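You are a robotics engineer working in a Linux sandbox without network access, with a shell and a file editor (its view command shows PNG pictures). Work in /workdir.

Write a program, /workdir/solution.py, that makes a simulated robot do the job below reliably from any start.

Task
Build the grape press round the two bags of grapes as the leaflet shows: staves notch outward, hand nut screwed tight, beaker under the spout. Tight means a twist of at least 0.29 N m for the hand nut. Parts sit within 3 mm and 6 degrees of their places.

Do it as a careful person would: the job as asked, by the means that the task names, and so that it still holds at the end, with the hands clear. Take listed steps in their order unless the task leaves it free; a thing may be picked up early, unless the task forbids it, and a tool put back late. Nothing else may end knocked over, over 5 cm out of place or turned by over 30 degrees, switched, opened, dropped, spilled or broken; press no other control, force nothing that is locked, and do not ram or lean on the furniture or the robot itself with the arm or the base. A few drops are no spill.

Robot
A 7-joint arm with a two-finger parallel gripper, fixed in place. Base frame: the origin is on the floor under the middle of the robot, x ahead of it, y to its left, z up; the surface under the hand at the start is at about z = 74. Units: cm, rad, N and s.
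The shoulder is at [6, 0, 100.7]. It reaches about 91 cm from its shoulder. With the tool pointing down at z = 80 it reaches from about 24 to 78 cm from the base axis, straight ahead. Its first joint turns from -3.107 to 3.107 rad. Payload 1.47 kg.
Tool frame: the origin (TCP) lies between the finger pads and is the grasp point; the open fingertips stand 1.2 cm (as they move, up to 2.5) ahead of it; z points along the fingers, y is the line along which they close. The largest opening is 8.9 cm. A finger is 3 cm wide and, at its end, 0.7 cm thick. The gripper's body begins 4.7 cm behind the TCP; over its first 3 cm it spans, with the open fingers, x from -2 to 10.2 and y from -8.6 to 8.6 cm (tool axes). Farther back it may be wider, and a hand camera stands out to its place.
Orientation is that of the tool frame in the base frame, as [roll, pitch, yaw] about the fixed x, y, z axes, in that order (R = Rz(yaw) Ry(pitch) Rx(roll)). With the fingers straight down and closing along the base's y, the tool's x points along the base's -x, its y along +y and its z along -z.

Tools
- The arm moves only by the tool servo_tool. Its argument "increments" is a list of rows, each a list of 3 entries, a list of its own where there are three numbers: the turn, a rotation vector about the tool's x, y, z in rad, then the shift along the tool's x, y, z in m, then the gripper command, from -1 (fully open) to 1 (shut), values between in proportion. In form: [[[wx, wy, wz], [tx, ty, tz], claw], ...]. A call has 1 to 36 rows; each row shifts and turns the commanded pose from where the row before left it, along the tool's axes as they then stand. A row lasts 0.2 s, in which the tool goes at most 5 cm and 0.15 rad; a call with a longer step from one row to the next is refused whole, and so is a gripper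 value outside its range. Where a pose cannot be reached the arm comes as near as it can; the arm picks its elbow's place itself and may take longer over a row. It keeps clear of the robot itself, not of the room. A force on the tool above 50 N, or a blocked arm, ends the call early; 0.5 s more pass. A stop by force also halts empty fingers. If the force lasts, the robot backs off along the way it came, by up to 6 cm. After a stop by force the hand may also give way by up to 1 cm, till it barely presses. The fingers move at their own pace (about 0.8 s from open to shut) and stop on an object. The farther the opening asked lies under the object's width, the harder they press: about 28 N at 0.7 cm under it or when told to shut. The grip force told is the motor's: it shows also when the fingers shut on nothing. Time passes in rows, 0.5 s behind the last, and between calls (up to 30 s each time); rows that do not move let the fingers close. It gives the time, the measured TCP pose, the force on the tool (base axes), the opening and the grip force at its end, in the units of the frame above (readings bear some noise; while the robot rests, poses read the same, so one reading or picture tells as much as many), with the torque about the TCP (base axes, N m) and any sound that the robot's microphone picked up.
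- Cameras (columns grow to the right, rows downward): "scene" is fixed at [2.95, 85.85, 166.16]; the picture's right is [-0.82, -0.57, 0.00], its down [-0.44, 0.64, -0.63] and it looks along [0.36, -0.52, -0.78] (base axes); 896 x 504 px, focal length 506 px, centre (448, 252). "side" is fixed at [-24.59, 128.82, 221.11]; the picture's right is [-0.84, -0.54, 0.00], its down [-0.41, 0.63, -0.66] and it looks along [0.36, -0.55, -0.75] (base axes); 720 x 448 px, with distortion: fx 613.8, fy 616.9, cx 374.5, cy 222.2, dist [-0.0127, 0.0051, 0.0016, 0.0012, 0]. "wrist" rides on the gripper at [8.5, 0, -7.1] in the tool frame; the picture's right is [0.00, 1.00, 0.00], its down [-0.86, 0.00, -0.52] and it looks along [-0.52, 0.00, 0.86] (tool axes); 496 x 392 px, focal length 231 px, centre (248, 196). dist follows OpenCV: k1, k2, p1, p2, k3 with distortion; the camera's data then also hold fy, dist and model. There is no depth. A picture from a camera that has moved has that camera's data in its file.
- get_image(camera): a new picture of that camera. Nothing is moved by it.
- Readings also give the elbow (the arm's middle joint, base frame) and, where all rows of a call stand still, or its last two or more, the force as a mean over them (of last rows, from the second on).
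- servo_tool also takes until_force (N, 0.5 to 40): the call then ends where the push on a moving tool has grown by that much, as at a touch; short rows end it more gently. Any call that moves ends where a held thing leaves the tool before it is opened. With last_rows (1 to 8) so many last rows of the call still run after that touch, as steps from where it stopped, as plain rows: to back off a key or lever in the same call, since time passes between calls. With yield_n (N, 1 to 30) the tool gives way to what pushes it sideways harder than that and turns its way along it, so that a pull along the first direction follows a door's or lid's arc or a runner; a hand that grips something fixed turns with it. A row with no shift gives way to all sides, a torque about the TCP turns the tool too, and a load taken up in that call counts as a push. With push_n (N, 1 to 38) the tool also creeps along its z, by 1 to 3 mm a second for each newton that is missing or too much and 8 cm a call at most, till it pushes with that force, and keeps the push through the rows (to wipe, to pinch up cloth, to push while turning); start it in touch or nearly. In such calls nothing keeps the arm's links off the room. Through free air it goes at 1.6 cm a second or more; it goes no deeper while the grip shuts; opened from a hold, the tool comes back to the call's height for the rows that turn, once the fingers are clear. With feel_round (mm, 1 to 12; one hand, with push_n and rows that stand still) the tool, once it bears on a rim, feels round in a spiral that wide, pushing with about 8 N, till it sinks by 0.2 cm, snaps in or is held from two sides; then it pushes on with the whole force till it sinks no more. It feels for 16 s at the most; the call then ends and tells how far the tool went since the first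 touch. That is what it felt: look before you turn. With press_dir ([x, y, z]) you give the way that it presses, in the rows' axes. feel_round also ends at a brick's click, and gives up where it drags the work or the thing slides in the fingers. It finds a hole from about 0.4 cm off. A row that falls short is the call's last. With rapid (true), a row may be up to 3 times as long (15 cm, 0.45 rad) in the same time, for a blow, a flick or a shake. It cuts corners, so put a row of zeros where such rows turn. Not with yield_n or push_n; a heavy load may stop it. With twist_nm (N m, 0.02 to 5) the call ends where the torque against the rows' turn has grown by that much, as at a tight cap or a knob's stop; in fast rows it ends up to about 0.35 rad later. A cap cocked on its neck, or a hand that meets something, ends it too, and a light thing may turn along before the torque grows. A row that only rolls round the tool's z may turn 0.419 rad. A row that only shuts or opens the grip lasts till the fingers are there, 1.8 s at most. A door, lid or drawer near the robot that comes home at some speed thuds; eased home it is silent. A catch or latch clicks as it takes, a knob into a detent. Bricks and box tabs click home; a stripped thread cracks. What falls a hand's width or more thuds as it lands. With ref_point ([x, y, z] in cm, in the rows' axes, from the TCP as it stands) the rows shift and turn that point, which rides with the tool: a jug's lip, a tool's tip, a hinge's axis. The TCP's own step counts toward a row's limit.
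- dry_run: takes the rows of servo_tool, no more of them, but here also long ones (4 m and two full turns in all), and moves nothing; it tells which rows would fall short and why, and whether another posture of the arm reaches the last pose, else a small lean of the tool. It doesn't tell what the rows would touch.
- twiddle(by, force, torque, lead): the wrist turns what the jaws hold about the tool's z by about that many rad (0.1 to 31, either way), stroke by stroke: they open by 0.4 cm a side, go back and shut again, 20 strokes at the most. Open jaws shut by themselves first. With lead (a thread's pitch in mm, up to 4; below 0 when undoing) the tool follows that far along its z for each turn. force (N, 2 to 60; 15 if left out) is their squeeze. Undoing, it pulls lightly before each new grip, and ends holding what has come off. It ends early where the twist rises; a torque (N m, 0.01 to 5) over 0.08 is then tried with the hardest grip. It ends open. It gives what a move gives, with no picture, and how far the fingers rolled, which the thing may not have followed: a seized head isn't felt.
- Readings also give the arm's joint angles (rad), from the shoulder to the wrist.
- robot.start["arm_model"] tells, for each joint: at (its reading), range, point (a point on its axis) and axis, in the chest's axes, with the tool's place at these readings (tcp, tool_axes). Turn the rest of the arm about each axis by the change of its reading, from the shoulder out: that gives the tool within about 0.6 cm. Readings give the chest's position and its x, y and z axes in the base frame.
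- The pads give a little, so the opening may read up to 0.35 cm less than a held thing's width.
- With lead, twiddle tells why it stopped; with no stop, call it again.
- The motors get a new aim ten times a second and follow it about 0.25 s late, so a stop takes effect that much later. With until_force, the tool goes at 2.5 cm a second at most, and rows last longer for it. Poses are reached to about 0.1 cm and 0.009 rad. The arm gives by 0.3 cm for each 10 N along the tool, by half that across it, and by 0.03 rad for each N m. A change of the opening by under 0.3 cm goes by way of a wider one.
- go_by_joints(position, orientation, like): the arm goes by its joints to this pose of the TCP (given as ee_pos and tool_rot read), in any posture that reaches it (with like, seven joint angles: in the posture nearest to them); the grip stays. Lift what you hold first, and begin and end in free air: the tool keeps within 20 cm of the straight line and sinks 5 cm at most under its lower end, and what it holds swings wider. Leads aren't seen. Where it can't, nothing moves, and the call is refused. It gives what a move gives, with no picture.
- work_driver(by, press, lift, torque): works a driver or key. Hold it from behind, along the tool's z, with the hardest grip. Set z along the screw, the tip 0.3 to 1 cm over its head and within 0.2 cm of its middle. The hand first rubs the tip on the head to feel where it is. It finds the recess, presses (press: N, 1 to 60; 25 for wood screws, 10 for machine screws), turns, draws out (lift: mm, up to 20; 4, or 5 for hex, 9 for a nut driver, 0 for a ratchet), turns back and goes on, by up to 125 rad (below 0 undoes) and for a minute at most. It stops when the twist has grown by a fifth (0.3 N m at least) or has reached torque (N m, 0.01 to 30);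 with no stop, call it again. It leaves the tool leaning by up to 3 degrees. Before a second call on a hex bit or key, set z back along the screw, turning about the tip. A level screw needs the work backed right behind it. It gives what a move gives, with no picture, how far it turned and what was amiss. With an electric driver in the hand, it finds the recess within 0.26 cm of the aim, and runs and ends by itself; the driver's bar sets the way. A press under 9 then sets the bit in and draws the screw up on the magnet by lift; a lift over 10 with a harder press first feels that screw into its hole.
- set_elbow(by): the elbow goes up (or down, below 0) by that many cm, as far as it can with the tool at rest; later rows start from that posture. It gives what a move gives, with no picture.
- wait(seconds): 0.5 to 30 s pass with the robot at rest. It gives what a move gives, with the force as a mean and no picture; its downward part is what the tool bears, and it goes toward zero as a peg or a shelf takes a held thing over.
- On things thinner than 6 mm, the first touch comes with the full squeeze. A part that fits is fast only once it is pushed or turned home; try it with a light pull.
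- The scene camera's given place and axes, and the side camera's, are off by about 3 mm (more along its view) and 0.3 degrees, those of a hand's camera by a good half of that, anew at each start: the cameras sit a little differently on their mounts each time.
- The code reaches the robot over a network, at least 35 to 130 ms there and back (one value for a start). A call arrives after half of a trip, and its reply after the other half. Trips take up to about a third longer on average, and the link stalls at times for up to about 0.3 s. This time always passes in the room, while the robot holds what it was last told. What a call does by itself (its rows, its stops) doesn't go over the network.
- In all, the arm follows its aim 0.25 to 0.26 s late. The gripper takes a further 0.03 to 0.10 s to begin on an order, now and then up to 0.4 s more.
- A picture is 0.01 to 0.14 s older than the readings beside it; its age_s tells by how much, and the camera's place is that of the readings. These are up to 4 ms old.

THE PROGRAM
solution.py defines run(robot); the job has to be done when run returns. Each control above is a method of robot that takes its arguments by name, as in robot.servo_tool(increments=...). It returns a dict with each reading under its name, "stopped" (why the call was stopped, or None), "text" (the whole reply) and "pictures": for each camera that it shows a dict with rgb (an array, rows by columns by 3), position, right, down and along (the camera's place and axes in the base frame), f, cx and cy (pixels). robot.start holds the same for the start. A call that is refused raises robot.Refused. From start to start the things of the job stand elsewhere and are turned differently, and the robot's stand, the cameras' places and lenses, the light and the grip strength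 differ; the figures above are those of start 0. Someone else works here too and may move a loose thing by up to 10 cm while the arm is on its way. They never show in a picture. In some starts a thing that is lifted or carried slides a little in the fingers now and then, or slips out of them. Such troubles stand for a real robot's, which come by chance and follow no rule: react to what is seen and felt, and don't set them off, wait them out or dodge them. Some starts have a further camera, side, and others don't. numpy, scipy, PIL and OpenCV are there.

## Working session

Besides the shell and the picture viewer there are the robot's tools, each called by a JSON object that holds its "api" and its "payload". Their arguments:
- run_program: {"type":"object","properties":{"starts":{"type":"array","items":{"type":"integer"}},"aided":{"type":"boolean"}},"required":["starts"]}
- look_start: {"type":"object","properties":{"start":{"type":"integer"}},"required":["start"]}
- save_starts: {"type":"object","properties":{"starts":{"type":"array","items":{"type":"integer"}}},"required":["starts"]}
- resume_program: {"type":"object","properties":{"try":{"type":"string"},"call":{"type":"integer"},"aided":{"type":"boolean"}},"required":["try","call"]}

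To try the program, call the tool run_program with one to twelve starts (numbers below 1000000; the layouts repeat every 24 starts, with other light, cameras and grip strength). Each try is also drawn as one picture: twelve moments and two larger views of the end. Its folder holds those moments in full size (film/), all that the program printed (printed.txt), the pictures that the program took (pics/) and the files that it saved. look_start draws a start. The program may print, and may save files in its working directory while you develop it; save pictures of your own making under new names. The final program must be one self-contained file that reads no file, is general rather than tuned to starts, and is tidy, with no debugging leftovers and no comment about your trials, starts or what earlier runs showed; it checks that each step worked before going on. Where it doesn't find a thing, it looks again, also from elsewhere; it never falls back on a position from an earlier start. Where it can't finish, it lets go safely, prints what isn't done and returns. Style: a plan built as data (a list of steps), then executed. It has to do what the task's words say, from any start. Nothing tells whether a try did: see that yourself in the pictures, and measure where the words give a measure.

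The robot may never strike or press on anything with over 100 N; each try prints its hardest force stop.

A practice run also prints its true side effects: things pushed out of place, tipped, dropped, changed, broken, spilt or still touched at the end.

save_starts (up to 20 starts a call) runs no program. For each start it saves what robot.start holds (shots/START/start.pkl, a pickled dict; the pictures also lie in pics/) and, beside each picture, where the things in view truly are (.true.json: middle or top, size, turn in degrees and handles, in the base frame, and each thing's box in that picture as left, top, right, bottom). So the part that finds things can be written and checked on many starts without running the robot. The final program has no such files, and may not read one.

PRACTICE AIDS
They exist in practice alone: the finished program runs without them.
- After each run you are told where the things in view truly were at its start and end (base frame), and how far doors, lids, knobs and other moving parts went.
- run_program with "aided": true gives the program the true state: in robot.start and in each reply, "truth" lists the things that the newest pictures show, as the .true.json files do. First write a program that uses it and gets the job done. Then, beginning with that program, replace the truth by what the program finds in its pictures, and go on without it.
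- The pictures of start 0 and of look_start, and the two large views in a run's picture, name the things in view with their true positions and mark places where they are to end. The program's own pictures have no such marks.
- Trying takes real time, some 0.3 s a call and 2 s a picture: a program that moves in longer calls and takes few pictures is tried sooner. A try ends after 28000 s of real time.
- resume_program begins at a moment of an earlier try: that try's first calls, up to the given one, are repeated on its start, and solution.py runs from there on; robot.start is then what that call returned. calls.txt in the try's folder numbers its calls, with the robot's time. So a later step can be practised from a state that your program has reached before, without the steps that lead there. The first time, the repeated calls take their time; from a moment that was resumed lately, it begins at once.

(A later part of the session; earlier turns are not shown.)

```bash
cd /workdir/dev/src; cat a_geom.py b_models.py bb_kinds.py
```

```text
"""Builds the grape press round the two bags of grapes, in the order of the leaflet.

Every part has a small solid model. Its pose is found by laying the model's edges over
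pictures from the hand camera: before it is gripped, while it is held and after it is placed.
Units are cm, rad, N and s; a pose is a 4 x 4 matrix in the robot's base frame.
"""
from copy import copy
from dataclasses import dataclass
from functools import cache, cached_property
from itertools import product

import cv2
import numpy as np
from numpy import pi
from numpy.linalg import inv, norm
from scipy.sparse.csgraph import dijkstra
from scipy.spatial import ConvexHull, KDTree
from scipy.spatial.transform import Rotation

# ---------------------------------------------------------------- poses and solids

SIGHTS = np.array([[np.cos(up) * np.cos(a), np.cos(up) * np.sin(a), np.sin(up)]
                   for up in np.radians(np.arange(-80, 81, 20))
                   for a in np.linspace(0, 2 * pi, round(4 + 14 * np.cos(up)), endpoint=False) + 0.1])


def shift(x=0.0, y=0.0, z=0.0):
    pose = np.eye(4)
    pose[:3, 3] = x, y, z
    return pose


def turn(x=0.0, y=0.0, z=0.0):
    """The pose of a rotation vector."""
    pose = np.eye(4)
    pose[:3, :3] = cv2.Rodrigues(np.array([x, y, z], float))[0]
    return pose


def screw(six):
    """The pose of a shift (three numbers) and a rotation vector (three more)."""
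    return shift(*six[:3]) @ turn(*six[3:])


def unscrew(pose):
    return np.r_[pose[:3, 3], Rotation.from_matrix(pose[:3, :3]).as_rotvec()]


def moved(pose, points):
    return np.asarray(points, float) @ pose[:3, :3].T + pose[:3, 3]


def unit(vectors):
    return vectors / np.maximum(norm(vectors, axis=-1, keepdims=True), 1e-9)


def wrap(angle):
    return (angle + pi) % (2 * pi) - pi


def bearing(vector):
    return np.arctan2(vector[1], vector[0])


def apart(a, b):
    """The distance and the angle between two poses."""
    six = unscrew(inv(a) @ b)
    return norm(six[:3]), norm(six[3:])


def circle(radius, count=32, phase=0.0):
    angles = phase + np.arange(count) * 2 * pi / count
    return np.c_[radius * np.cos(angles), radius * np.sin(angles)]


def octagon(apothem):
    return circle(apothem / np.cos(pi / 8), 8, -pi / 8)


def rectangle(x0, x1, y0, y1):
    return np.array([[x0, y0], [x1, y0], [x1, y1], [x0, y1]], float)


def segment(radius, cut, count):
    """The part of a circle beyond the line y = cut."""
    first = np.arcsin(cut / radius)
    angles = np.linspace(first, pi - first, count + 1)
    return radius * np.c_[np.cos(angles), np.sin(angles)]


def level(outline, *heights):
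    """The corners of an outline at each of some heights."""
    return np.vstack([np.c_[outline, np.full(len(outline), z)] for z in heights])


def box(x0, x1, y0, y1, z0, z1):
    return level(rectangle(x0, x1, y0, y1), z0, z1)


def faces_of(corners):
    """The planes of the convex hull, as outward normal and offset."""
    planes = ConvexHull(corners).equations
    same = np.abs(planes[:, None] - planes).max(axis=2) < 1e-4
    return planes[~np.tril(same, -1).any(axis=1)]


def edges_of(corners):
    """The hull's edges, each as its two ends and the normals of its two faces."""
    planes = faces_of(corners)
    on = np.abs(corners @ planes[:, :3].T + planes[:, 3]) < 1e-4
    shared = np.triu(on.T.astype(int) @ on, 1)
    return [(*corners[on[:, i] & on[:, j]], planes[i, :3], planes[j, :3])
            for i, j in zip(*np.nonzero(shared == 2))]


def outline(points, normal=(0, 0, 1), closed=True):
    """Edges that lie in a face, such as the rim of a hole."""
    normal = np.array(normal, float)
    edges = [(a, b, normal, normal) for a, b in zip(points, np.roll(points, -1, axis=0))]
    return edges if closed else edges[:-1]


def along_edges(edges, step):
    """Cuts edges into short stretches. Gives their middles, spans and the normals beside them."""
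    rows = []
    for a, b, left, right in edges:
        count = max(1, round(norm(b - a) / step))
        rows += [(a + (b - a) * (i + 0.5) / count, (b - a) / count, left, right) for i in range(count)]
    return np.reshape(rows, (-1, 4, 3)).swapaxes(0, 1)


class Shape:
    """A union of convex solids, with sample points along the edges that a camera may see.

    The edges are those of `solids` and the `lines`; `bulk` only takes up room.
    A `rounded` shape shows nothing but its outline.
    """

    def __init__(self, solids=(), lines=(), bulk=(), step=0.4, rounded=False):
        self.solids = [*solids, *bulk]
        self.corners = np.vstack(self.solids)
        self.radius = norm(self.corners, axis=1).max()
        self.low, self.high = self.corners.min(axis=0), self.corners.max(axis=0)
        self.middle = (self.low + self.high) / 2
        planes = [faces_of(solid) for solid in self.solids]
        self.planes = np.vstack(planes).astype(np.float32)
        self.starts = np.cumsum([0] + [len(p) for p in planes[:-1]])
        edges = along_edges([edge for solid in solids for edge in edges_of(solid)], step)
        points, _, left, right = edges
        filled = [self.distance(points + 0.03 * way) < -1e-3 for way in (left - right, right - left, left + right)]
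        seam = (filled[0] | filled[1]) & ~filled[2]
        self.points, self.spans, self.left, self.right = np.hstack([along_edges(lines, step), edges[:, ~seam]])
        bend = np.sum(self.left * self.right, axis=1)
        self.sharp = ((bend < 0.6) & (not rounded)) | (bend > 0.99999)

    @cached_property
    def frame(self):
        """Points on all corners and edges: where two shapes meet, one's frame is in the other."""
        edges = [edge for solid in self.solids for edge in edges_of(solid)]
        return np.vstack([self.corners, along_edges(edges, 0.8)[0]])

    @cached_property
    def core(self):
        """Points spread evenly through the inside."""
        points = np.random.default_rng(0).uniform(self.low, self.high, (6000, 3))
        depth = -self.distance(points)
        return points[depth > min(0.25, 0.4 * np.median(depth[depth > 0]))]

    def over_planes(self, points):
        return np.float32(points) @ self.planes[:, :3].T + self.planes[:, 3]

    def distance(self, points):
        """About how far points lie outside the shape; below zero inside it."""
        return np.maximum.reduceat(self.over_planes(points), self.starts, axis=1).min(axis=1)

    def hides(self, points, eye, margin):
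        """Which points the shape, grown by a margin, hides from the eye."""
        here, there = self.over_planes(points) - margin, self.over_planes(eye) - margin
        with np.errstate(divide="ignore", invalid="ignore"):
            crossing = here / (here - there)
        enter = np.where(here > 0, np.where(there > 0, 2, crossing), 0)
        leave = np.where((here <= 0) & (there > 0), crossing, 1)
        return (np.maximum.reduceat(enter, self.starts, axis=1)
                < np.minimum.reduceat(leave, self.starts, axis=1)).any(axis=1)

    def seen_from(self, eye):
        """The numbers of the edge points that show from the eye."""
        sight = eye - self.points
        left, right = np.sum(sight * self.left, axis=1) > 0, np.sum(sight * self.right, axis=1) > 0
        chosen = np.flatnonzero((left != right) | (self.sharp & left))
        return chosen[~self.hides(self.points[chosen], eye, -0.02)]


@dataclass(eq=False)
class Body:
    shape: Shape
    pose: np.ndarray

    @property
    def middle(self):
        return moved(self.pose, self.shape.middle)

    @property
    def lowest(self):
        return (self.shape.corners @ self.pose[2, :3]).min() + self.pose[2, 3]

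    def shifted(self, offset):
        return Body(self.shape, shift(*offset) @ self.pose)


def gap(body, others, enough=1.0):
    """The distance from a body to the nearest of the others, counted up to `enough`."""
    for other in others:
        if norm(body.pose[:3, 3] - other.pose[:3, 3]) > body.shape.radius + other.shape.radius + enough:
            continue
        for a, b in ((body, other), (other, body)):
            points = moved(inv(b.pose) @ a.pose, a.shape.frame)
            reach = (b.shape.high - b.shape.low) / 2 + max(enough, 0)
            near = (np.abs(points - b.shape.middle) < reach).all(axis=1)
            if near.any():
                enough = min(enough, b.shape.distance(points[near]).min())
    return enough


# ---------------------------------------------------------------- models of the things

TABLE = 74.0
BOARD = 1.1
DOWN = np.diag([1.0, -1, -1, 1])


def drum(radius, *heights, count=32):
    return level(circle(radius, count), *heights)


def ring_shape(radius, hole, height):
    return Shape([drum(radius, 0, height)], outline(drum(hole, height, count=16))
                 + outline(drum(hole, 0, count=16), (0, 0, -1)))


def press_shape():
    """The base of the press. Its origin is on the table under the spindle, x toward the spout."""
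    rims = [circle(radius, 24, pi / 24) for radius in (8.3, 7.93)]
    lines = outline(level(octagon(6.29), 9.2)) + outline(level(octagon(4.66), 9.16))
    lines += outline(level(rectangle(-8.78, 14.39, -8.59, 8.59), BOARD))
    lines += outline(drum(0.48, 21.03, count=12))
    for rim in rims:
        lines += outline(level(rim, 8.82), closed=False)
    lines += outline(drum(2.93, BOARD + 0.42) + [11.3, 0, 0])
    strokes = [[[8.1, side * 1.11, 8.82], [10.3, side * 1.11, 7.74]] for side in (-1, 1)]
    bulk = [box(-8.8, 14.4, -8.6, 8.6, 0, BOARD), drum(4.6, 0, 1.8, count=12), drum(3.2, 0, 7, count=8),
            level(rims[0], 6.9, 7.3), box(-4.7, 4.7, -0.58, 0.58, 7, 8.75),
            np.vstack([drum(0.6, 7, 20.85, count=12), drum(0.48, 21.03, count=12)]),
            np.vstack([box(7.9, 8, -1.1, 1.1, 6.9, 8.8), box(10.3, 10.4, -1.1, 1.1, 6.9, 7.7)])]
    for k in range(8):
        spin = turn(z=k * pi / 4)
        strokes += [moved(spin, [[x, -1.6, z], [x, 1.6, z]]) for x, z in ((5.91, 9.2), (4.98, 9.16))]
        strokes += [moved(spin, [[5, y, 9.16], [5.8, y, 9.16]]) for y in (-1.73, 1.73)]
        bulk.append(moved(spin, level(np.vstack([octagon(6.29)[:2], octagon(4.68)[:2]]), 7, 9.16)))
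        bulk.append(moved(spin, level(np.vstack([rims[0][:4], rims[1][:4:3]]), 7, 8.82)))
    for stroke in strokes:
        lines += outline(np.array(stroke), closed=False)
    return Shape(lines=lines, bulk=bulk, step=0.5)


def rack_shape():
    """The rack on its board. Its origin is on the table amid the eight pockets."""
    rails, lines = [], outline(level(rectangle(-13, 13, -6.3, 23.6), BOARD))
    for y in (-3.1, 3.1):
        rails += [box(-12, 12, y + side * 0.56, y + side * 1.29, BOARD, 3.3) for side in (-1, 1)]
        for x, half in product((-6.2, 0, 6.2), (0.59, 1.29)):
            lines += outline(level(rectangle(x - half, x + half, y - 0.56, y + 0.56), 3.3))[1::2]
    return Shape(rails, lines, [box(-13, 13, -6.3, 23.6, 0, BOARD)], step=0.8)


def leaflet_shape():
    lean = turn(x=1.06)
    sheet = moved(lean, level(rectangle(-21, 21, 0.8, 30.6), 0))
    return Shape(lines=outline(sheet, lean[:3, 2]), bulk=[np.vstack([sheet, sheet * [1, 1, 0]])], step=1)


def bag_shape():
    plan = segment(4.48, 0.67, 10) - [0, 2.575]
    return Shape([np.vstack([level(0.9 * plan - [0, 0.03], 0, 5.8), level(plan, 0.43, 5.37)])], rounded=True)


def stave_shape():
    """A stave, upright, with its notch toward -y."""
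    tenon = np.vstack([box(-1.7, 1.7, -0.15, 0.45, 7.2, 8.75), level(rectangle(-1.7, 1.7, 0.11, 0.45), 9.2)])
    seams = [edge for side in (-1, 1)
             for edge in outline(level([(side * 1.7, -0.15), (side * 1.7, 0.45)], 7.2), (side, 0, 0), False)]
    return Shape([box(-1.7, 1.7, -0.45, 0.45, 0, 7.2), tenon], seams, step=0.25)


def hoop_shape():
    wall = level(np.vstack([octagon(6)[:2], octagon(5.72)[:2]]), 0, 1.6)
    walls = [moved(turn(z=k * pi / 4), wall) for k in range(8)]
    lines = [edge for solid in walls for edge in edges_of(solid) if norm(edge[1] - edge[0]) > 3]
    return Shape([box(side * 6, side * 8.4, -0.56, 0.56, 0, 1.6) for side in (-1, 1)], lines, walls)


def nut_shape():
    lobes = np.vstack([tip + circle(0.9, 18, bearing(tip) - pi / 6)[:4] for tip in circle(1.75, 6)])
    knob = np.vstack([level(0.95 * lobes, 1.0, 2.6), level(lobes, 1.25, 2.35)])
    return Shape([knob, drum(1.3, 0, 1.0, count=20)], outline(drum(0.64, 2.6, count=16))
                 + outline(drum(0.64, 0, count=16), (0, 0, -1)))


def fingertip(opening):
    """How far the fingertips stand ahead of the TCP."""
    return np.sqrt(5.5 ** 2 - (opening / 2 - 0.9) ** 2) - 2.99


@cache
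def hand_shape(opening):
    """The gripper with its camera and the wrist, in the tool frame."""
    pad, tip = opening / 2, fingertip(opening)
    finger = [box(-1.5, 1.5, pad, pad + 0.7, tip - 2.2, tip),
              box(-1.6, 1.6, pad, pad + 1.15, tip - 4, tip - 2.1),
              np.vstack([box(-1.6, 1.6, pad + 0.4, pad + 1.7, tip - 5.1, tip - 4),
                         box(-1.6, 1.6, 1.3, 2.7, -8, -7)]),
              level([(pad + 1.2, tip - 4.1), (pad + 3, tip - 5.3), (5.3 + 0.8 * pad, tip - 6.3 - 0.4 * pad),
                     (5.2 + 0.8 * pad, tip - 6.8 - 0.4 * pad), (4.5, -9.5)], -0.8, 0.8)[:, [2, 0, 1]]]
    body = [box(-2, 2, -5.2, 5.2, -7.7, -4.7),
            np.vstack([level(rectangle(-2, 2, -5.2, 5.2), -7.7), box(-3.8, 3.8, -4.6, 4.6, -15, -11)]),
            box(-6, -3, -2.2, 2.2, -13.6, -9), drum(5, -30, -15, count=8),
            box(7.2, 11.2, -2.2, 2.2, -10.3, -6.2),
            np.vstack([box(3, 4, -0.6, 0.6, -13.8, -12), box(8, 9, -0.6, 0.6, -10, -8.3)])]
    return Shape(bulk=finger + [solid * [1, -1, 1] for solid in finger] + body)


PRESS, RACK, LEAFLET = press_shape(), rack_shape(), leaflet_shape()
TRAY = Shape([box(-13, 13, -15, 15, 0, BOARD)], step=1)
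BALL = Shape(bulk=[np.vstack([drum(6.5, -2.7, 2.7, count=8), drum(2.7, -6.5, 6.5, count=8)])])

# The bench that the press is fixed to, in the press's frame: its front edge and the walls.
BENCH_FRONT, SIDE_WALL, BACK_WALL = -23.0, 67.0, 54.0


# ---------------------------------------------------------------- the kinds of parts

@dataclass
class Pinch:
    """Two opposite faces for the pads. The frame lies between them; they span its x and z.

    The fingers may come from its `sides`, counted in quarter turns from its z to its x.
    """
    frame: np.ndarray
    width: float
    length: float
    height: float
    cost: float = 0.0
    sides: tuple = (0, 1, 2, 3)


@dataclass(eq=False)
class Kind:
    """A kind of part. It looks the same after 1 / `folds` of a turn and, if `flips`, upside down.

    `hue` gives the middle and the spread of its colour, `downs` the ways it may lie once fallen
    and `alike` the turns after which it looks nearly the same.
    """
    name: str
    shape: Shape
    hue: tuple
    pinches: list
    folds: int = 1
    flips: bool = False
    downs: tuple = ()
    alike: tuple = ()

    @cached_property
    def twins(self):
        height = shift(z=self.shape.middle[2])
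        sides = [np.eye(4), height @ turn(y=pi) @ inv(height)][:1 + self.flips]
        return np.array([side @ turn(z=2 * pi * k / self.folds) for side in sides for k in range(self.folds)])

    def nearest_twin(self, pose, goal):
        """The same pose, told in the way that is nearest to a goal."""
        twins = pose @ self.twins
        pose = twins[np.einsum("nij,ij->n", twins[:, :3, :3], goal[:3, :3]).argmax()]
        if self.folds > 2:
            pose = pose @ turn(z=bearing(goal[:3, 0] @ pose[:3, :3]))
        return pose

    def resting(self, down):
        """The pose in which a direction of the part points down and it lies on the origin."""
        pose = np.eye(4)
        pose[:3, :3] = Rotation.align_vectors([[0, 0, -1]], [unit(np.array(down, float))])[0].as_matrix()
        return shift(*-moved(pose, self.shape.middle)[:2], -Body(self.shape, pose).lowest) @ pose

    @cached_property
    def rests(self):
        return [self.resting(down) for down in ((0, 0, -1), *self.downs)]

    @cached_property
    def tipped(self):
        """The ways to rest, level or leaning a little to some side."""
        tips = [np.eye(4)] + [turn(*axis, 0) for axis in circle(0.35, 6)]
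        return [self.resting(-(tip @ rest)[2, :3]) for rest in self.rests for tip in tips]

    @cached_property
    def slants(self):
        """Poses with the middle at the origin and, all in all, every direction of the part downward."""
        downs = [SIGHTS[0]]
        for sight in SIGHTS:
            if np.max(self.twins[:, :3, :3] @ sight @ np.transpose(downs)) < 0.97:
                downs.append(sight)
        return [shift(*-moved(pose, self.shape.middle)) @ pose for pose in map(self.resting, downs)]

    def nearest_down(self, pose):
        """The direction of the part that would point down if it came to rest from a pose."""
        downs = np.vstack([-(rest @ self.twins)[:, 2, :3] for rest in self.rests])
        return downs[np.argmin(downs @ pose[2, :3])]

    def lookalikes(self, pose):
        middle = shift(*self.shape.middle)
        return [pose @ middle @ turn(*spin) @ inv(middle) for spin in self.alike]

    @cached_property
    def grips(self):
        """The ways to hold it: tool poses in its frame, with their widths and costs."""
        rows = [row for pinch in self.pinches for quarter in pinch.sides for row in self.grips_of(pinch, quarter)]
        return [np.array(column) for column in zip(*rows)]

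    def grips_of(self, pinch, quarter):
        """The grips on a pinch from one of its four sides. A large patch near the weight is cheap."""
        frame = pinch.frame @ turn(y=quarter * pi / 2)
        wide, top = np.roll([pinch.length / 2, pinch.height / 2], quarter)
        steps = np.linspace(-0.95, 0.95, 20)
        face = np.array([(x * wide, 0, z * top) for x in steps for z in steps])
        points = moved(inv(frame), self.shape.frame)
        ledges = points[(np.abs(points[:, 1]) > pinch.width / 2 + 0.1) & (points[:, 2] < 0.01 - top), 2]
        bottom = ledges.max(initial=points[:, 2].min())
        weight = moved(inv(frame), self.shape.core.mean(axis=0))
        floors = {max(top - depth, bottom + min(0.1 * (top - bottom) + 0.08, 0.25)) for depth in (1.2, 1.8, 2.5, 3.2)}
        for floor, offset, lean in product(floors, np.linspace(-1, 1, 19) * (wide + 1.2), np.arange(-4, 5) * pi / 12):
            height = floor + 1.5 * abs(np.sin(lean))
            tips = shift(offset - np.tan(lean) * (top - height) / 2, 0, height) @ turn(y=lean) @ DOWN
            x, _, z = moved(inv(tips), face).T
            touched = (np.abs(x) < 1.5) & (z < 0) & (z > -3.6)
            area = touched.mean() * 4 * wide * top
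            if area > min(0.35, 1.2 * wide * top):
                patch = face[touched]
                lever = abs(patch[:, 0].mean() - weight[0]) / norm(patch.std(axis=0))
                cost = pinch.cost + 1.5 / area + 0.1 * lever + 0.4 * abs(x[touched].mean())
                for side in (0, pi):
                    yield frame @ tips @ shift(z=-fingertip(pinch.width - 0.3)) @ turn(z=side), pinch.width, cost


GREY, WOOD = (0.1, -0.08, 0.2, 0.2), (0.38, -0.53, 0.22, 0.25)
ENDWISE, FLATWISE = turn(z=pi / 2), turn(x=pi / 2)
BEAKER = Kind("beaker", Shape([np.vstack([drum(2.52, 0), drum(2.61, 4.6)])], outline(drum(2.32, 4.6))),
              (0.13, -0.12, 0.25, 0.28),
              [Pinch(shift(z=2.3), 5.2, 1, 4.6, sides=(0, 1, 2)), Pinch(shift(z=2.3) @ FLATWISE, 4.6, 3, 5, 4, (0,))],
              24, downs=((1, 0, 0), (0, 0, 1)), alike=((pi, 0, 0),))
BAG = Kind("bag", bag_shape(), (0.36, 0.05, 0.33, 0.19),
           [Pinch(shift(z=2.9), 3.8, 3.2, 5, sides=(0, 1)),
            Pinch(shift(0, -0.3, 2.9) @ FLATWISE, 5.8, 5, 2.8, sides=(0, 1, 2)),
            Pinch(shift(0, -2.575, 2.9) @ turn(z=1.1) @ shift(1.34, 0.44), 8.1, 1, 5, 2)],
           flips=True, downs=((0, -1, 0), (0, 1, 0)))
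STAVE = Kind("stave", stave_shape(), WOOD,
             [Pinch(shift(0, 0.15, 8.15), 0.6, 3.4, 1.5, sides=(0, 1, 3)),
              Pinch(shift(z=4.6) @ ENDWISE, 3.4, 0.9, 9.2, 2), Pinch(shift(z=3.6), 0.9, 3.4, 7.2, 3, (1, 2, 3))],
             downs=((0, 1, 0), (0, -1, 0), (1, 0, 0), (-1, 0, 0)), alike=tuple(pi * np.eye(3)))
HOOP = Kind("hoop", hoop_shape(), GREY,
            [Pinch(shift(7.2, 0, 0.8), 1.12, 2.4, 1.6, sides=(0, 1)),
             *(Pinch(turn(z=k * pi / 4) @ shift(0, 5.86, 0.8), 0.28, 3, 1.6, sides=(0,)) for k in (-1, 0, 1)),
             *(Pinch(turn(z=k * pi / 4) @ shift(0, -5, 0.8) @ FLATWISE, 1.6, 1, 2, 5, (0,)) for k in (-1, 0, 1)),
             Pinch(shift(7.2, 0, 0.8) @ FLATWISE, 1.6, 2.4, 1.12, 4, (1,))], 2, True)
PLATE = Kind("half plate", Shape([level(segment(4.85, 0.66, 12) - [0, 2.6], 0, 1.2),
                                  box(-3.08, 3.08, -0.6, 0.6, 1.2, 2.6)]), WOOD,
             [Pinch(shift(z=1.9), 1.2, 6.16, 1.4, sides=(0, 1, 3)),
              Pinch(shift(z=1.9) @ ENDWISE, 6.16, 1.2, 1.4, sides=(0, 1, 3)),
              Pinch(shift(0, 0.155, 0.6), 4.19, 3, 1.2, 1.5), Pinch(shift(z=1.3) @ FLATWISE, 2.6, 6.16, 1.2, 3)],
             downs=((0, -1, 0), (0, 1.4, 1.65), (0, -1.4, 1.34), (0, 0, 1)))
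BLOCK = Kind("block", Shape([box(-3.9, 3.9, -1, 1, 0, 2.2)]), (0.2, -0.39, 0.2, 0.22),
             [Pinch(shift(z=1.1), 2, 7.8, 2.2, sides=(0, 1)), Pinch(shift(z=1.1) @ ENDWISE, 7.8, 2, 2.2, sides=(0, 1)),
              Pinch(shift(z=1.1) @ FLATWISE, 2.2, 7.8, 2, sides=(0, 1))],
             2, True, ((0, 1, 0), (1, 0, 0)), ((pi / 2, 0, 0),))
DISC = Kind("disc", ring_shape(2.78, 0.68, 1.2), GREY,
            [Pinch(shift(z=0.6), 5.56, 1, 1.2, sides=(0, 1)), Pinch(shift(z=0.6) @ FLATWISE, 1.2, 1, 5.5, 3, (0,))],
            24, True, ((1, 0, 0),))
WASHER = Kind("washer", ring_shape(1.5, 0.67, 0.6), (0.3, -0.9, 0.27, 0.42),
              [Pinch(shift(z=0.3), 3, 1, 0.6, sides=(0, 1)), Pinch(shift(z=0.3) @ FLATWISE, 0.6, 1, 3, 3, (0,))],
              24, True)
NUT = Kind("hand nut", nut_shape(), (1.25, -0.14, 0.7, 0.3),
           [*(Pinch(shift(z=1.8) @ turn(z=k * pi / 12), 5.4, 1.5, 1.4, sides=(0, 1, 2)) for k in range(4)),
            Pinch(shift(z=1.3) @ FLATWISE, 2.6, 1, 2.6, 3, (0,))],
           6, downs=((0, 0, 1), (0, 0.6, -0.8), (0.6, 0, -0.8), (1, 0, 0), (0, 1, 0)), alike=((pi, 0, 0),))
```

```bash
cd /workdir/dev/src; cat c_vision.py d_search.py
```

```text
# ---------------------------------------------------------------- laying models over pictures


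def camera_pose(picture):
    pose = shift(*picture["position"])
    axes = np.array([picture["right"], picture["down"], picture["along"]]).T
    pose[:3, :3] = Rotation.from_matrix(axes).as_matrix()
    return pose


class View:
    """A picture with its camera. `hand` is the gripper as it stands in that picture."""

    def __init__(self, picture, pose, hand=None):
        self.rgb, self.pose, self.hand = picture["rgb"], pose, hand
        self.focal = picture["f"]
        self.centre = np.array([picture["cx"], picture["cy"]]) - 0.5
        self.size = np.array(self.rgb.shape[1::-1])
        self.smooth = cv2.GaussianBlur(np.float32(self.rgb), (0, 0), 0.6)
        tone = 24 * np.sqrt(self.smooth + 16)
        self.slope_x = cv2.Scharr(tone, cv2.CV_32F, 1, 0, scale=1 / 32)
        self.slope_y = cv2.Scharr(tone, cv2.CV_32F, 0, 1, scale=1 / 32)
        self.free = np.zeros(self.rgb.shape[:2], np.uint8)
        self.free[3:-3, 3:-3] = 1
        self.edge_maps = {}
        if hand:
            covered = self.cover(hand)
            self.free[cv2.dilate(covered, np.ones((7, 7), np.uint8)) > 0] = 0

    @property
    def eye(self):
        return self.pose[:3, 3]

    def project(self, points):
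        local = (points - self.eye) @ self.pose[:3, :3]
        return self.centre + self.focal * local[..., :2] / np.maximum(local[..., 2:], 0.05)

    def on_plane(self, pixels, height):
        """Where the rays of some pixels meet a level plane."""
        pixels = np.atleast_2d(pixels)
        rays = np.c_[(pixels - self.centre) / self.focal, np.ones(len(pixels))] @ self.pose[:3, :3].T
        return self.eye + rays * (height - self.eye[2]) / np.minimum(rays[:, 2:], -0.01)

    def cells(self, pixels):
        """Row and column of pixels, kept inside the picture."""
        whole = np.clip(pixels + 0.5, 0, self.size - 1).astype(np.int32)
        return whole[..., 1], whole[..., 0]

    def shows(self, points):
        return self.free[self.cells(self.project(points))] > 0

    def cover(self, body):
        """The mask of the pixels that a body covers."""
        mask = np.zeros(self.rgb.shape[:2], np.uint8)
        for solid in body.shape.solids:
            corners = moved(body.pose, solid)
            if ((corners - self.eye) @ self.pose[:3, 2]).min() > 1:
                cv2.fillConvexPoly(mask, cv2.convexHull(np.int32(np.round(self.project(corners)))), 1)
        return mask

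    def unexplained(self, bodies):
        """The same view with the edges of some bodies blanked out, and all of the leaflet."""
        view = copy(self)
        view.ridges, view.free, view.edge_maps = self.ridges, self.free.copy(), {}
        for body in bodies:
            shape = body.shape
            chosen = self.visible(shape, body.pose, bodies)
            ends = [self.project(moved(body.pose, (shape.points + side * shape.spans)[chosen])) for side in (-0.5, 0.5)]
            cv2.polylines(view.free, list(np.int32(np.round(np.stack(ends, axis=1)))), False, 0, 2)
            if shape is LEAFLET:
                view.free[self.cover(body) > sum(self.cover(other) for other in bodies if other is not body)] = 0
        return view

    def visible(self, shape, pose, others=()):
        """The numbers of a shape's edge points that this view should show."""
        chosen = shape.seen_from(moved(inv(pose), self.eye))
        chosen = chosen[self.shows(moved(pose, shape.points[chosen]))]
        sight = unit(pose[:3, 3] - self.eye)
        for other in others:
            aside = norm(np.cross(sight, other.pose[:3, 3] - self.eye))
            if aside < shape.radius + other.shape.radius:
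                back = inv(other.pose)
                points = moved(back @ pose, shape.points[chosen])
                chosen = chosen[~other.shape.hides(points, moved(back, self.eye), -0.08)]
        return chosen

    @cached_property
    def hues(self):
        """The logarithms of red and blue over green."""
        return np.log((self.smooth[..., ::2] + 8) / (self.smooth[..., 1:2] + 8))

    @cached_property
    def ridges(self):
        """For each of eight slants, how distinct (0 to 1) an edge of that slant is at each pixel."""
        layers = []
        for slant in np.arange(8) * pi / 8:
            nx, ny = float(-np.sin(slant)), float(np.cos(slant))
            slope = self.slope_x * nx + self.slope_y * ny
            layers.append(np.sqrt(cv2.transform(slope * slope, np.ones((1, 3)))))
        ridges = []
        for k, across in enumerate(layers):
            step = 2.5 * np.array([-np.sin(k * pi / 8), np.cos(k * pi / 8)])
            sides = [cv2.warpAffine(across, np.c_[np.eye(2), side * step], tuple(self.size)) for side in (-1, 1)]
            rise = np.maximum(across - np.maximum((sides[0] + sides[1]) / 2, 2 * layers[k - 4]), 0)
            ridges.append(np.uint8(255 * rise ** 2 / (rise ** 2 + 5.0 ** 2)) * self.free)
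        return np.array(ridges)

    def edge_map(self, blur):
        """The ridges, spread over some pixels. It is zero only where the picture shows nothing."""
        if blur not in self.edge_maps:
            layers = []
            for layer in self.ridges:
                best = np.maximum(layer, 1)
                for k in range(1, blur + 1):
                    layer = cv2.dilate(layer, cv2.getStructuringElement(k % 2, (3, 3)))
                    best = np.maximum(best, cv2.convertScaleAbs(layer, alpha=1 - (k / (blur + 0.7)) ** 2))
                layers.append(best * self.free)
            self.edge_maps[blur] = np.array(layers)
        return self.edge_maps[blur]

    def find_edges(self, points, spans, reach):
        """Seeks an edge within `reach` pixels across each stretch of a model's edge.

        Gives where it is, its normal, how distinct it is (0 to 1) and the stretch's length.
        """
        pixels = self.project(points)
        along = self.project(points + spans / 2) - self.project(points - spans / 2)
        normals = unit(along) @ [[0, 1], [-1, 0]]
        offsets = np.arange(-reach - 2.5, reach + 2.6, 0.5)
        grid = np.float32(pixels[:, None] + offsets[:, None] * normals[:, None])
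        sx, sy = (cv2.remap(s, grid, None, cv2.INTER_CUBIC) for s in (self.slope_x, self.slope_y))
        nx, ny = np.float32(normals.T[:, :, None, None])
        across, askew = norm(sx * nx + sy * ny, axis=2), norm(sx * ny - sy * nx, axis=2)
        peak, before, after = across[:, 5:-5], across[:, 4:-6], across[:, 6:-4]
        rise = peak - np.maximum(np.minimum(across[:, :-10], across[:, 10:]), 1.5 * askew[:, 5:-5])
        rise = np.maximum(rise, 0) * ((peak >= before) & (peak > after))
        quality = rise ** 2 / (rise ** 2 + 4.0 ** 2)
        merit = rise / (rise + 12) * np.exp(-0.5 * (offsets[5:-5] / (0.8 * reach)) ** 2)
        best = np.arange(len(points)), merit.argmax(axis=1)
        bend = np.maximum(2 * peak[best] - before[best] - after[best], 1e-6)
        offset = offsets[5:-5][best[1]] + np.clip(0.25 * (after[best] - before[best]) / bend, -0.25, 0.25)
        return pixels + offset[:, None] * normals, normals, quality[best], norm(along, axis=1)

    def misfit(self, points, found, normals):
        """How far points lie from their edges in pixels, and its slope as each point moves."""
        local = (points - self.eye) @ self.pose[:3, :3]
        depth = np.maximum(local[:, 2:], 0.05)
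        slope = np.c_[normals, -np.sum(normals * local[:, :2] / depth, axis=1)] * self.focal / depth
        return np.sum((self.project(points) - found) * normals, axis=1), slope @ self.pose[:3, :3].T


def slopes_in(frame, points, slope):
    """The slopes of a misfit as its points are shifted and turned along a frame's axes."""
    local = slope @ frame[:3, :3]
    return np.c_[local, np.cross(moved(inv(frame), points), local)]


def match_edges(view, shape, pose, chosen, reach):
    points = shape.points[chosen]
    found, normals, quality, length = view.find_edges(
        moved(pose, points), shape.spans[chosen] @ pose[:3, :3].T, reach)
    return points, found, normals, quality, np.minimum(length / 4, 1)


def fit(shape, pose, views, reaches=(5, 3, 2, 1.5), others=(), leeway=(1, 1, 1, 0.3, 0.3, 0.3),
        frame=None):
    """Moves a pose till the shape's edges lie on those of the pictures.

    `leeway` tells how far the pose may be off, along and about the axes of `frame`.
    """
    frame = shift(*pose[:3, 3]) if frame is None else frame
    first, in_frame, stiffness = frame, inv(frame) @ pose, np.diag(1 / np.square(leeway))
    for reach in reaches:
        chosen = [(view, view.visible(shape, pose, others)) for view in views]
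        matches = [(view, *match_edges(view, shape, pose, c, reach)) for view, c in chosen if len(c)]
        for spread in (0.6 * reach, 0.4 * reach, 0.3 * reach):
            normal, pull = stiffness.copy(), stiffness @ unscrew(inv(first) @ frame)
            for view, points, found, normals, quality, share in matches:
                points = moved(pose, points)
                error, slope = view.misfit(points, found, normals)
                rows = slopes_in(frame, points, slope)
                weight = quality * share / (1 + (error / spread) ** 2) ** 2 / (0.5 * reach) ** 2
                normal += rows.T @ (rows * weight[:, None])
                pull += rows.T @ (weight * error)
            frame = frame @ screw(-np.linalg.solve(normal, pull))
            pose = frame @ in_frame
    return pose


def support(shape, pose, views, others=()):
    """The share of the shape's visible edges that the pictures bear out, all slants counting alike."""
    borne, total = 0.0, 1.0
    for view in views:
        chosen = view.visible(shape, pose, others)
        if len(chosen):
            points, found, normals, quality, share = match_edges(view, shape, pose, chosen, 2)
            error = view.misfit(moved(pose, points), found, normals)[0]
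            blur = np.hypot(0.9, 0.06 * view.focal / norm(pose[:3, 3] - view.eye))
            good = share * quality * np.exp(-0.5 * (error / blur) ** 2)
            borne += abs(np.linalg.det(normals.T * good @ normals)) ** 0.5
            total += abs(np.linalg.det(normals.T * share @ normals)) ** 0.5
    return borne / total


# ---------------------------------------------------------------- searching pictures for a shape


@cache
def sketches(shape):
    """For each line of sight, both ends of some short stretches of the edges that show."""
    table = []
    for sight in SIGHTS:
        seen = shape.seen_from(shape.middle + 35 * sight)
        seen = seen if len(seen) else np.arange(len(shape.points))
        run = np.cumsum(norm(np.cross(shape.spans[seen], sight), axis=1))
        seen = seen[np.searchsorted(run, (np.arange(48) + 0.5) / 48 * run[-1])]
        table.append(np.vstack([shape.points[seen], shape.points[seen] + 0.2 * unit(shape.spans[seen])]))
    return np.float32(table).swapaxes(1, 2).copy()


def likeness(shape, poses, views, blur):
    """A quick score for many poses: how well edges within `blur` pixels match their sketches."""
    score, count = np.zeros(len(poses)), np.zeros(len(poses))
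    middles = poses[:, :3, :3] @ shape.middle + poses[:, :3, 3]
    for view in views:
        shown = np.flatnonzero(view.shows(middles) & (norm(middles - view.eye, axis=1) < 0.26 * view.focal))
        for first in range(0, len(shown), 4000):
            some = shown[first:first + 4000]
            local = np.float32(inv(view.pose) @ poses[some])
            sight = np.einsum("ni,nij->nj", view.eye - middles[some], poses[some, :3, :3])
            ends = local[:, :3, :3] @ sketches(shape)[(sight @ SIGHTS.T).argmax(axis=1)] + local[:, :3, 3:]
            u, v = (ends[:, k] / ends[:, 2] * view.focal + float(view.centre[k] + 0.5) for k in (0, 1))
            slant = np.int32(np.arctan2(v[:, 48:] - v[:, :48], u[:, 48:] - u[:, :48]) * (8 / pi) + 8.5) & 7
            found = view.edge_map(blur)[slant, np.int32(np.clip(v[:, :48], 0, view.size[1] - 1)),
                                        np.int32(np.clip(u[:, :48], 0, view.size[0] - 1))]
            score[some] += found.sum(axis=1) / 255
            count[some] += np.count_nonzero(found, axis=1)
    return score / (count + 12)


def scatter(spots, rests, yaws):
    """All poses made of a spot, a way to rest and a turn about the upright."""
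    stances = np.array([turn(z=yaw) @ rest for rest in rests for yaw in yaws])
    poses = np.tile(stances, (len(spots), 1, 1))
    poses[:, :3, 3] += np.repeat(spots, len(stances), axis=0)
    return poses


def leaders(shape, poses, scores, count, spacing):
    """The best poses that differ from each other."""
    order = np.argsort(-scores)[:3000]
    marks = poses[order, :3, :3] @ np.array([shape.low, shape.high]).T + poses[order, :3, 3:]
    marks, chosen = marks.reshape(-1, 6), []
    while len(order) and len(chosen) < count:
        chosen.append(order[0])
        far = norm(marks - marks[0], axis=1) > spacing
        order, marks = order[far], marks[far]
    return poses[chosen]


def search(shape, poses, views, count=6, blur=5, stray=(0.5, 0.5, 0.4, 0.1, 0.1, 0.1)):
    """Picks the likeliest of some rough poses and betters each by trying others around it."""
    random = np.random.default_rng(0)
    poses = leaders(shape, poses, likeness(shape, poses, views, blur), 6 * count, 2.5)
    for size, blur in ((1, blur), (0.7, 3), (0.45, 2), (0.3, 2)):
        six = random.normal(size=(len(poses), 70, 6)) * stray * size
        six[:, 0] = 0
        tries = np.repeat(poses[:, None], 70, axis=1)
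        spins = Rotation.from_rotvec(six[..., 3:].reshape(-1, 3)).as_matrix().reshape(-1, 70, 3, 3)
        turned = spins @ tries[..., :3, :3]
        tries[..., :3, 3] += six[..., :3] + (tries[..., :3, :3] - turned) @ shape.middle
        tries[..., :3, :3] = turned
        scores = likeness(shape, tries.reshape(-1, 4, 4), views, blur).reshape(-1, 70)
        poses = tries[np.arange(len(poses)), scores.argmax(axis=1)]
    return leaders(shape, poses, scores.max(axis=1), count, 2.0)


def lattice(middle, half, step, heights=(TABLE,)):
    steps = np.arange(-half, half + step / 2, step)
    return np.array([(middle[0] + x, middle[1] + y, z) for x, y, z in product(steps, steps, heights)])


def red_patch(view):
    """Where the largest red patch lies at the height of the press's bowl, and its area in cm2."""
    red, green, blue = np.moveaxis(view.smooth, 2, 0)
    mask = np.uint8((red > 1.9 * green + 10) & (red > 1.6 * blue) & (green < 1.4 * blue + 12)) * view.free
    mask = cv2.morphologyEx(mask, cv2.MORPH_CLOSE, np.ones((7, 7), np.uint8))
    count, _, stats, middles = cv2.connectedComponentsWithStats(mask)
    if count < 2:
        return None, 0
    largest = 1 + stats[1:, 4].argmax()
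    place = view.on_plane(middles[largest], TABLE + 7.5)[0]
    return place, stats[largest, 4] * (norm(place - view.eye) / view.focal) ** 2


def calibrate(shape, pose, views):
    """Fits a standing shape's pose together with how the hand camera sits on its mount."""
    stiffness = 1 / np.square([1, 1, 0.01, 3e-4, 3e-4, 0.3] + [0.2] * 3 + [0.004] * 3)
    total = np.zeros(12)
    for reach in (4, 3, 3, 2, 2, 1.5, 1.5, 1, 1, 1):
        normal, pull = np.diag(stiffness), stiffness * total
        for view in views:
            points, found, normals, quality, share = match_edges(view, shape, pose, view.visible(shape, pose), reach)
            points = moved(pose, points)
            error, slope = view.misfit(points, found, normals)
            rows = np.c_[slopes_in(pose, points, slope), -slopes_in(view.pose, points, slope)]
            weight = quality * share / (1 + (2 * error / reach) ** 2)
            normal += rows.T @ (rows * weight[:, None])
            pull += rows.T @ (weight * error)
        step = -np.linalg.solve(normal, pull)
        total += step
        pose = pose @ screw(step[:6])
        for view in views:
            view.pose = view.pose @ screw(step[6:])
    return pose
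```

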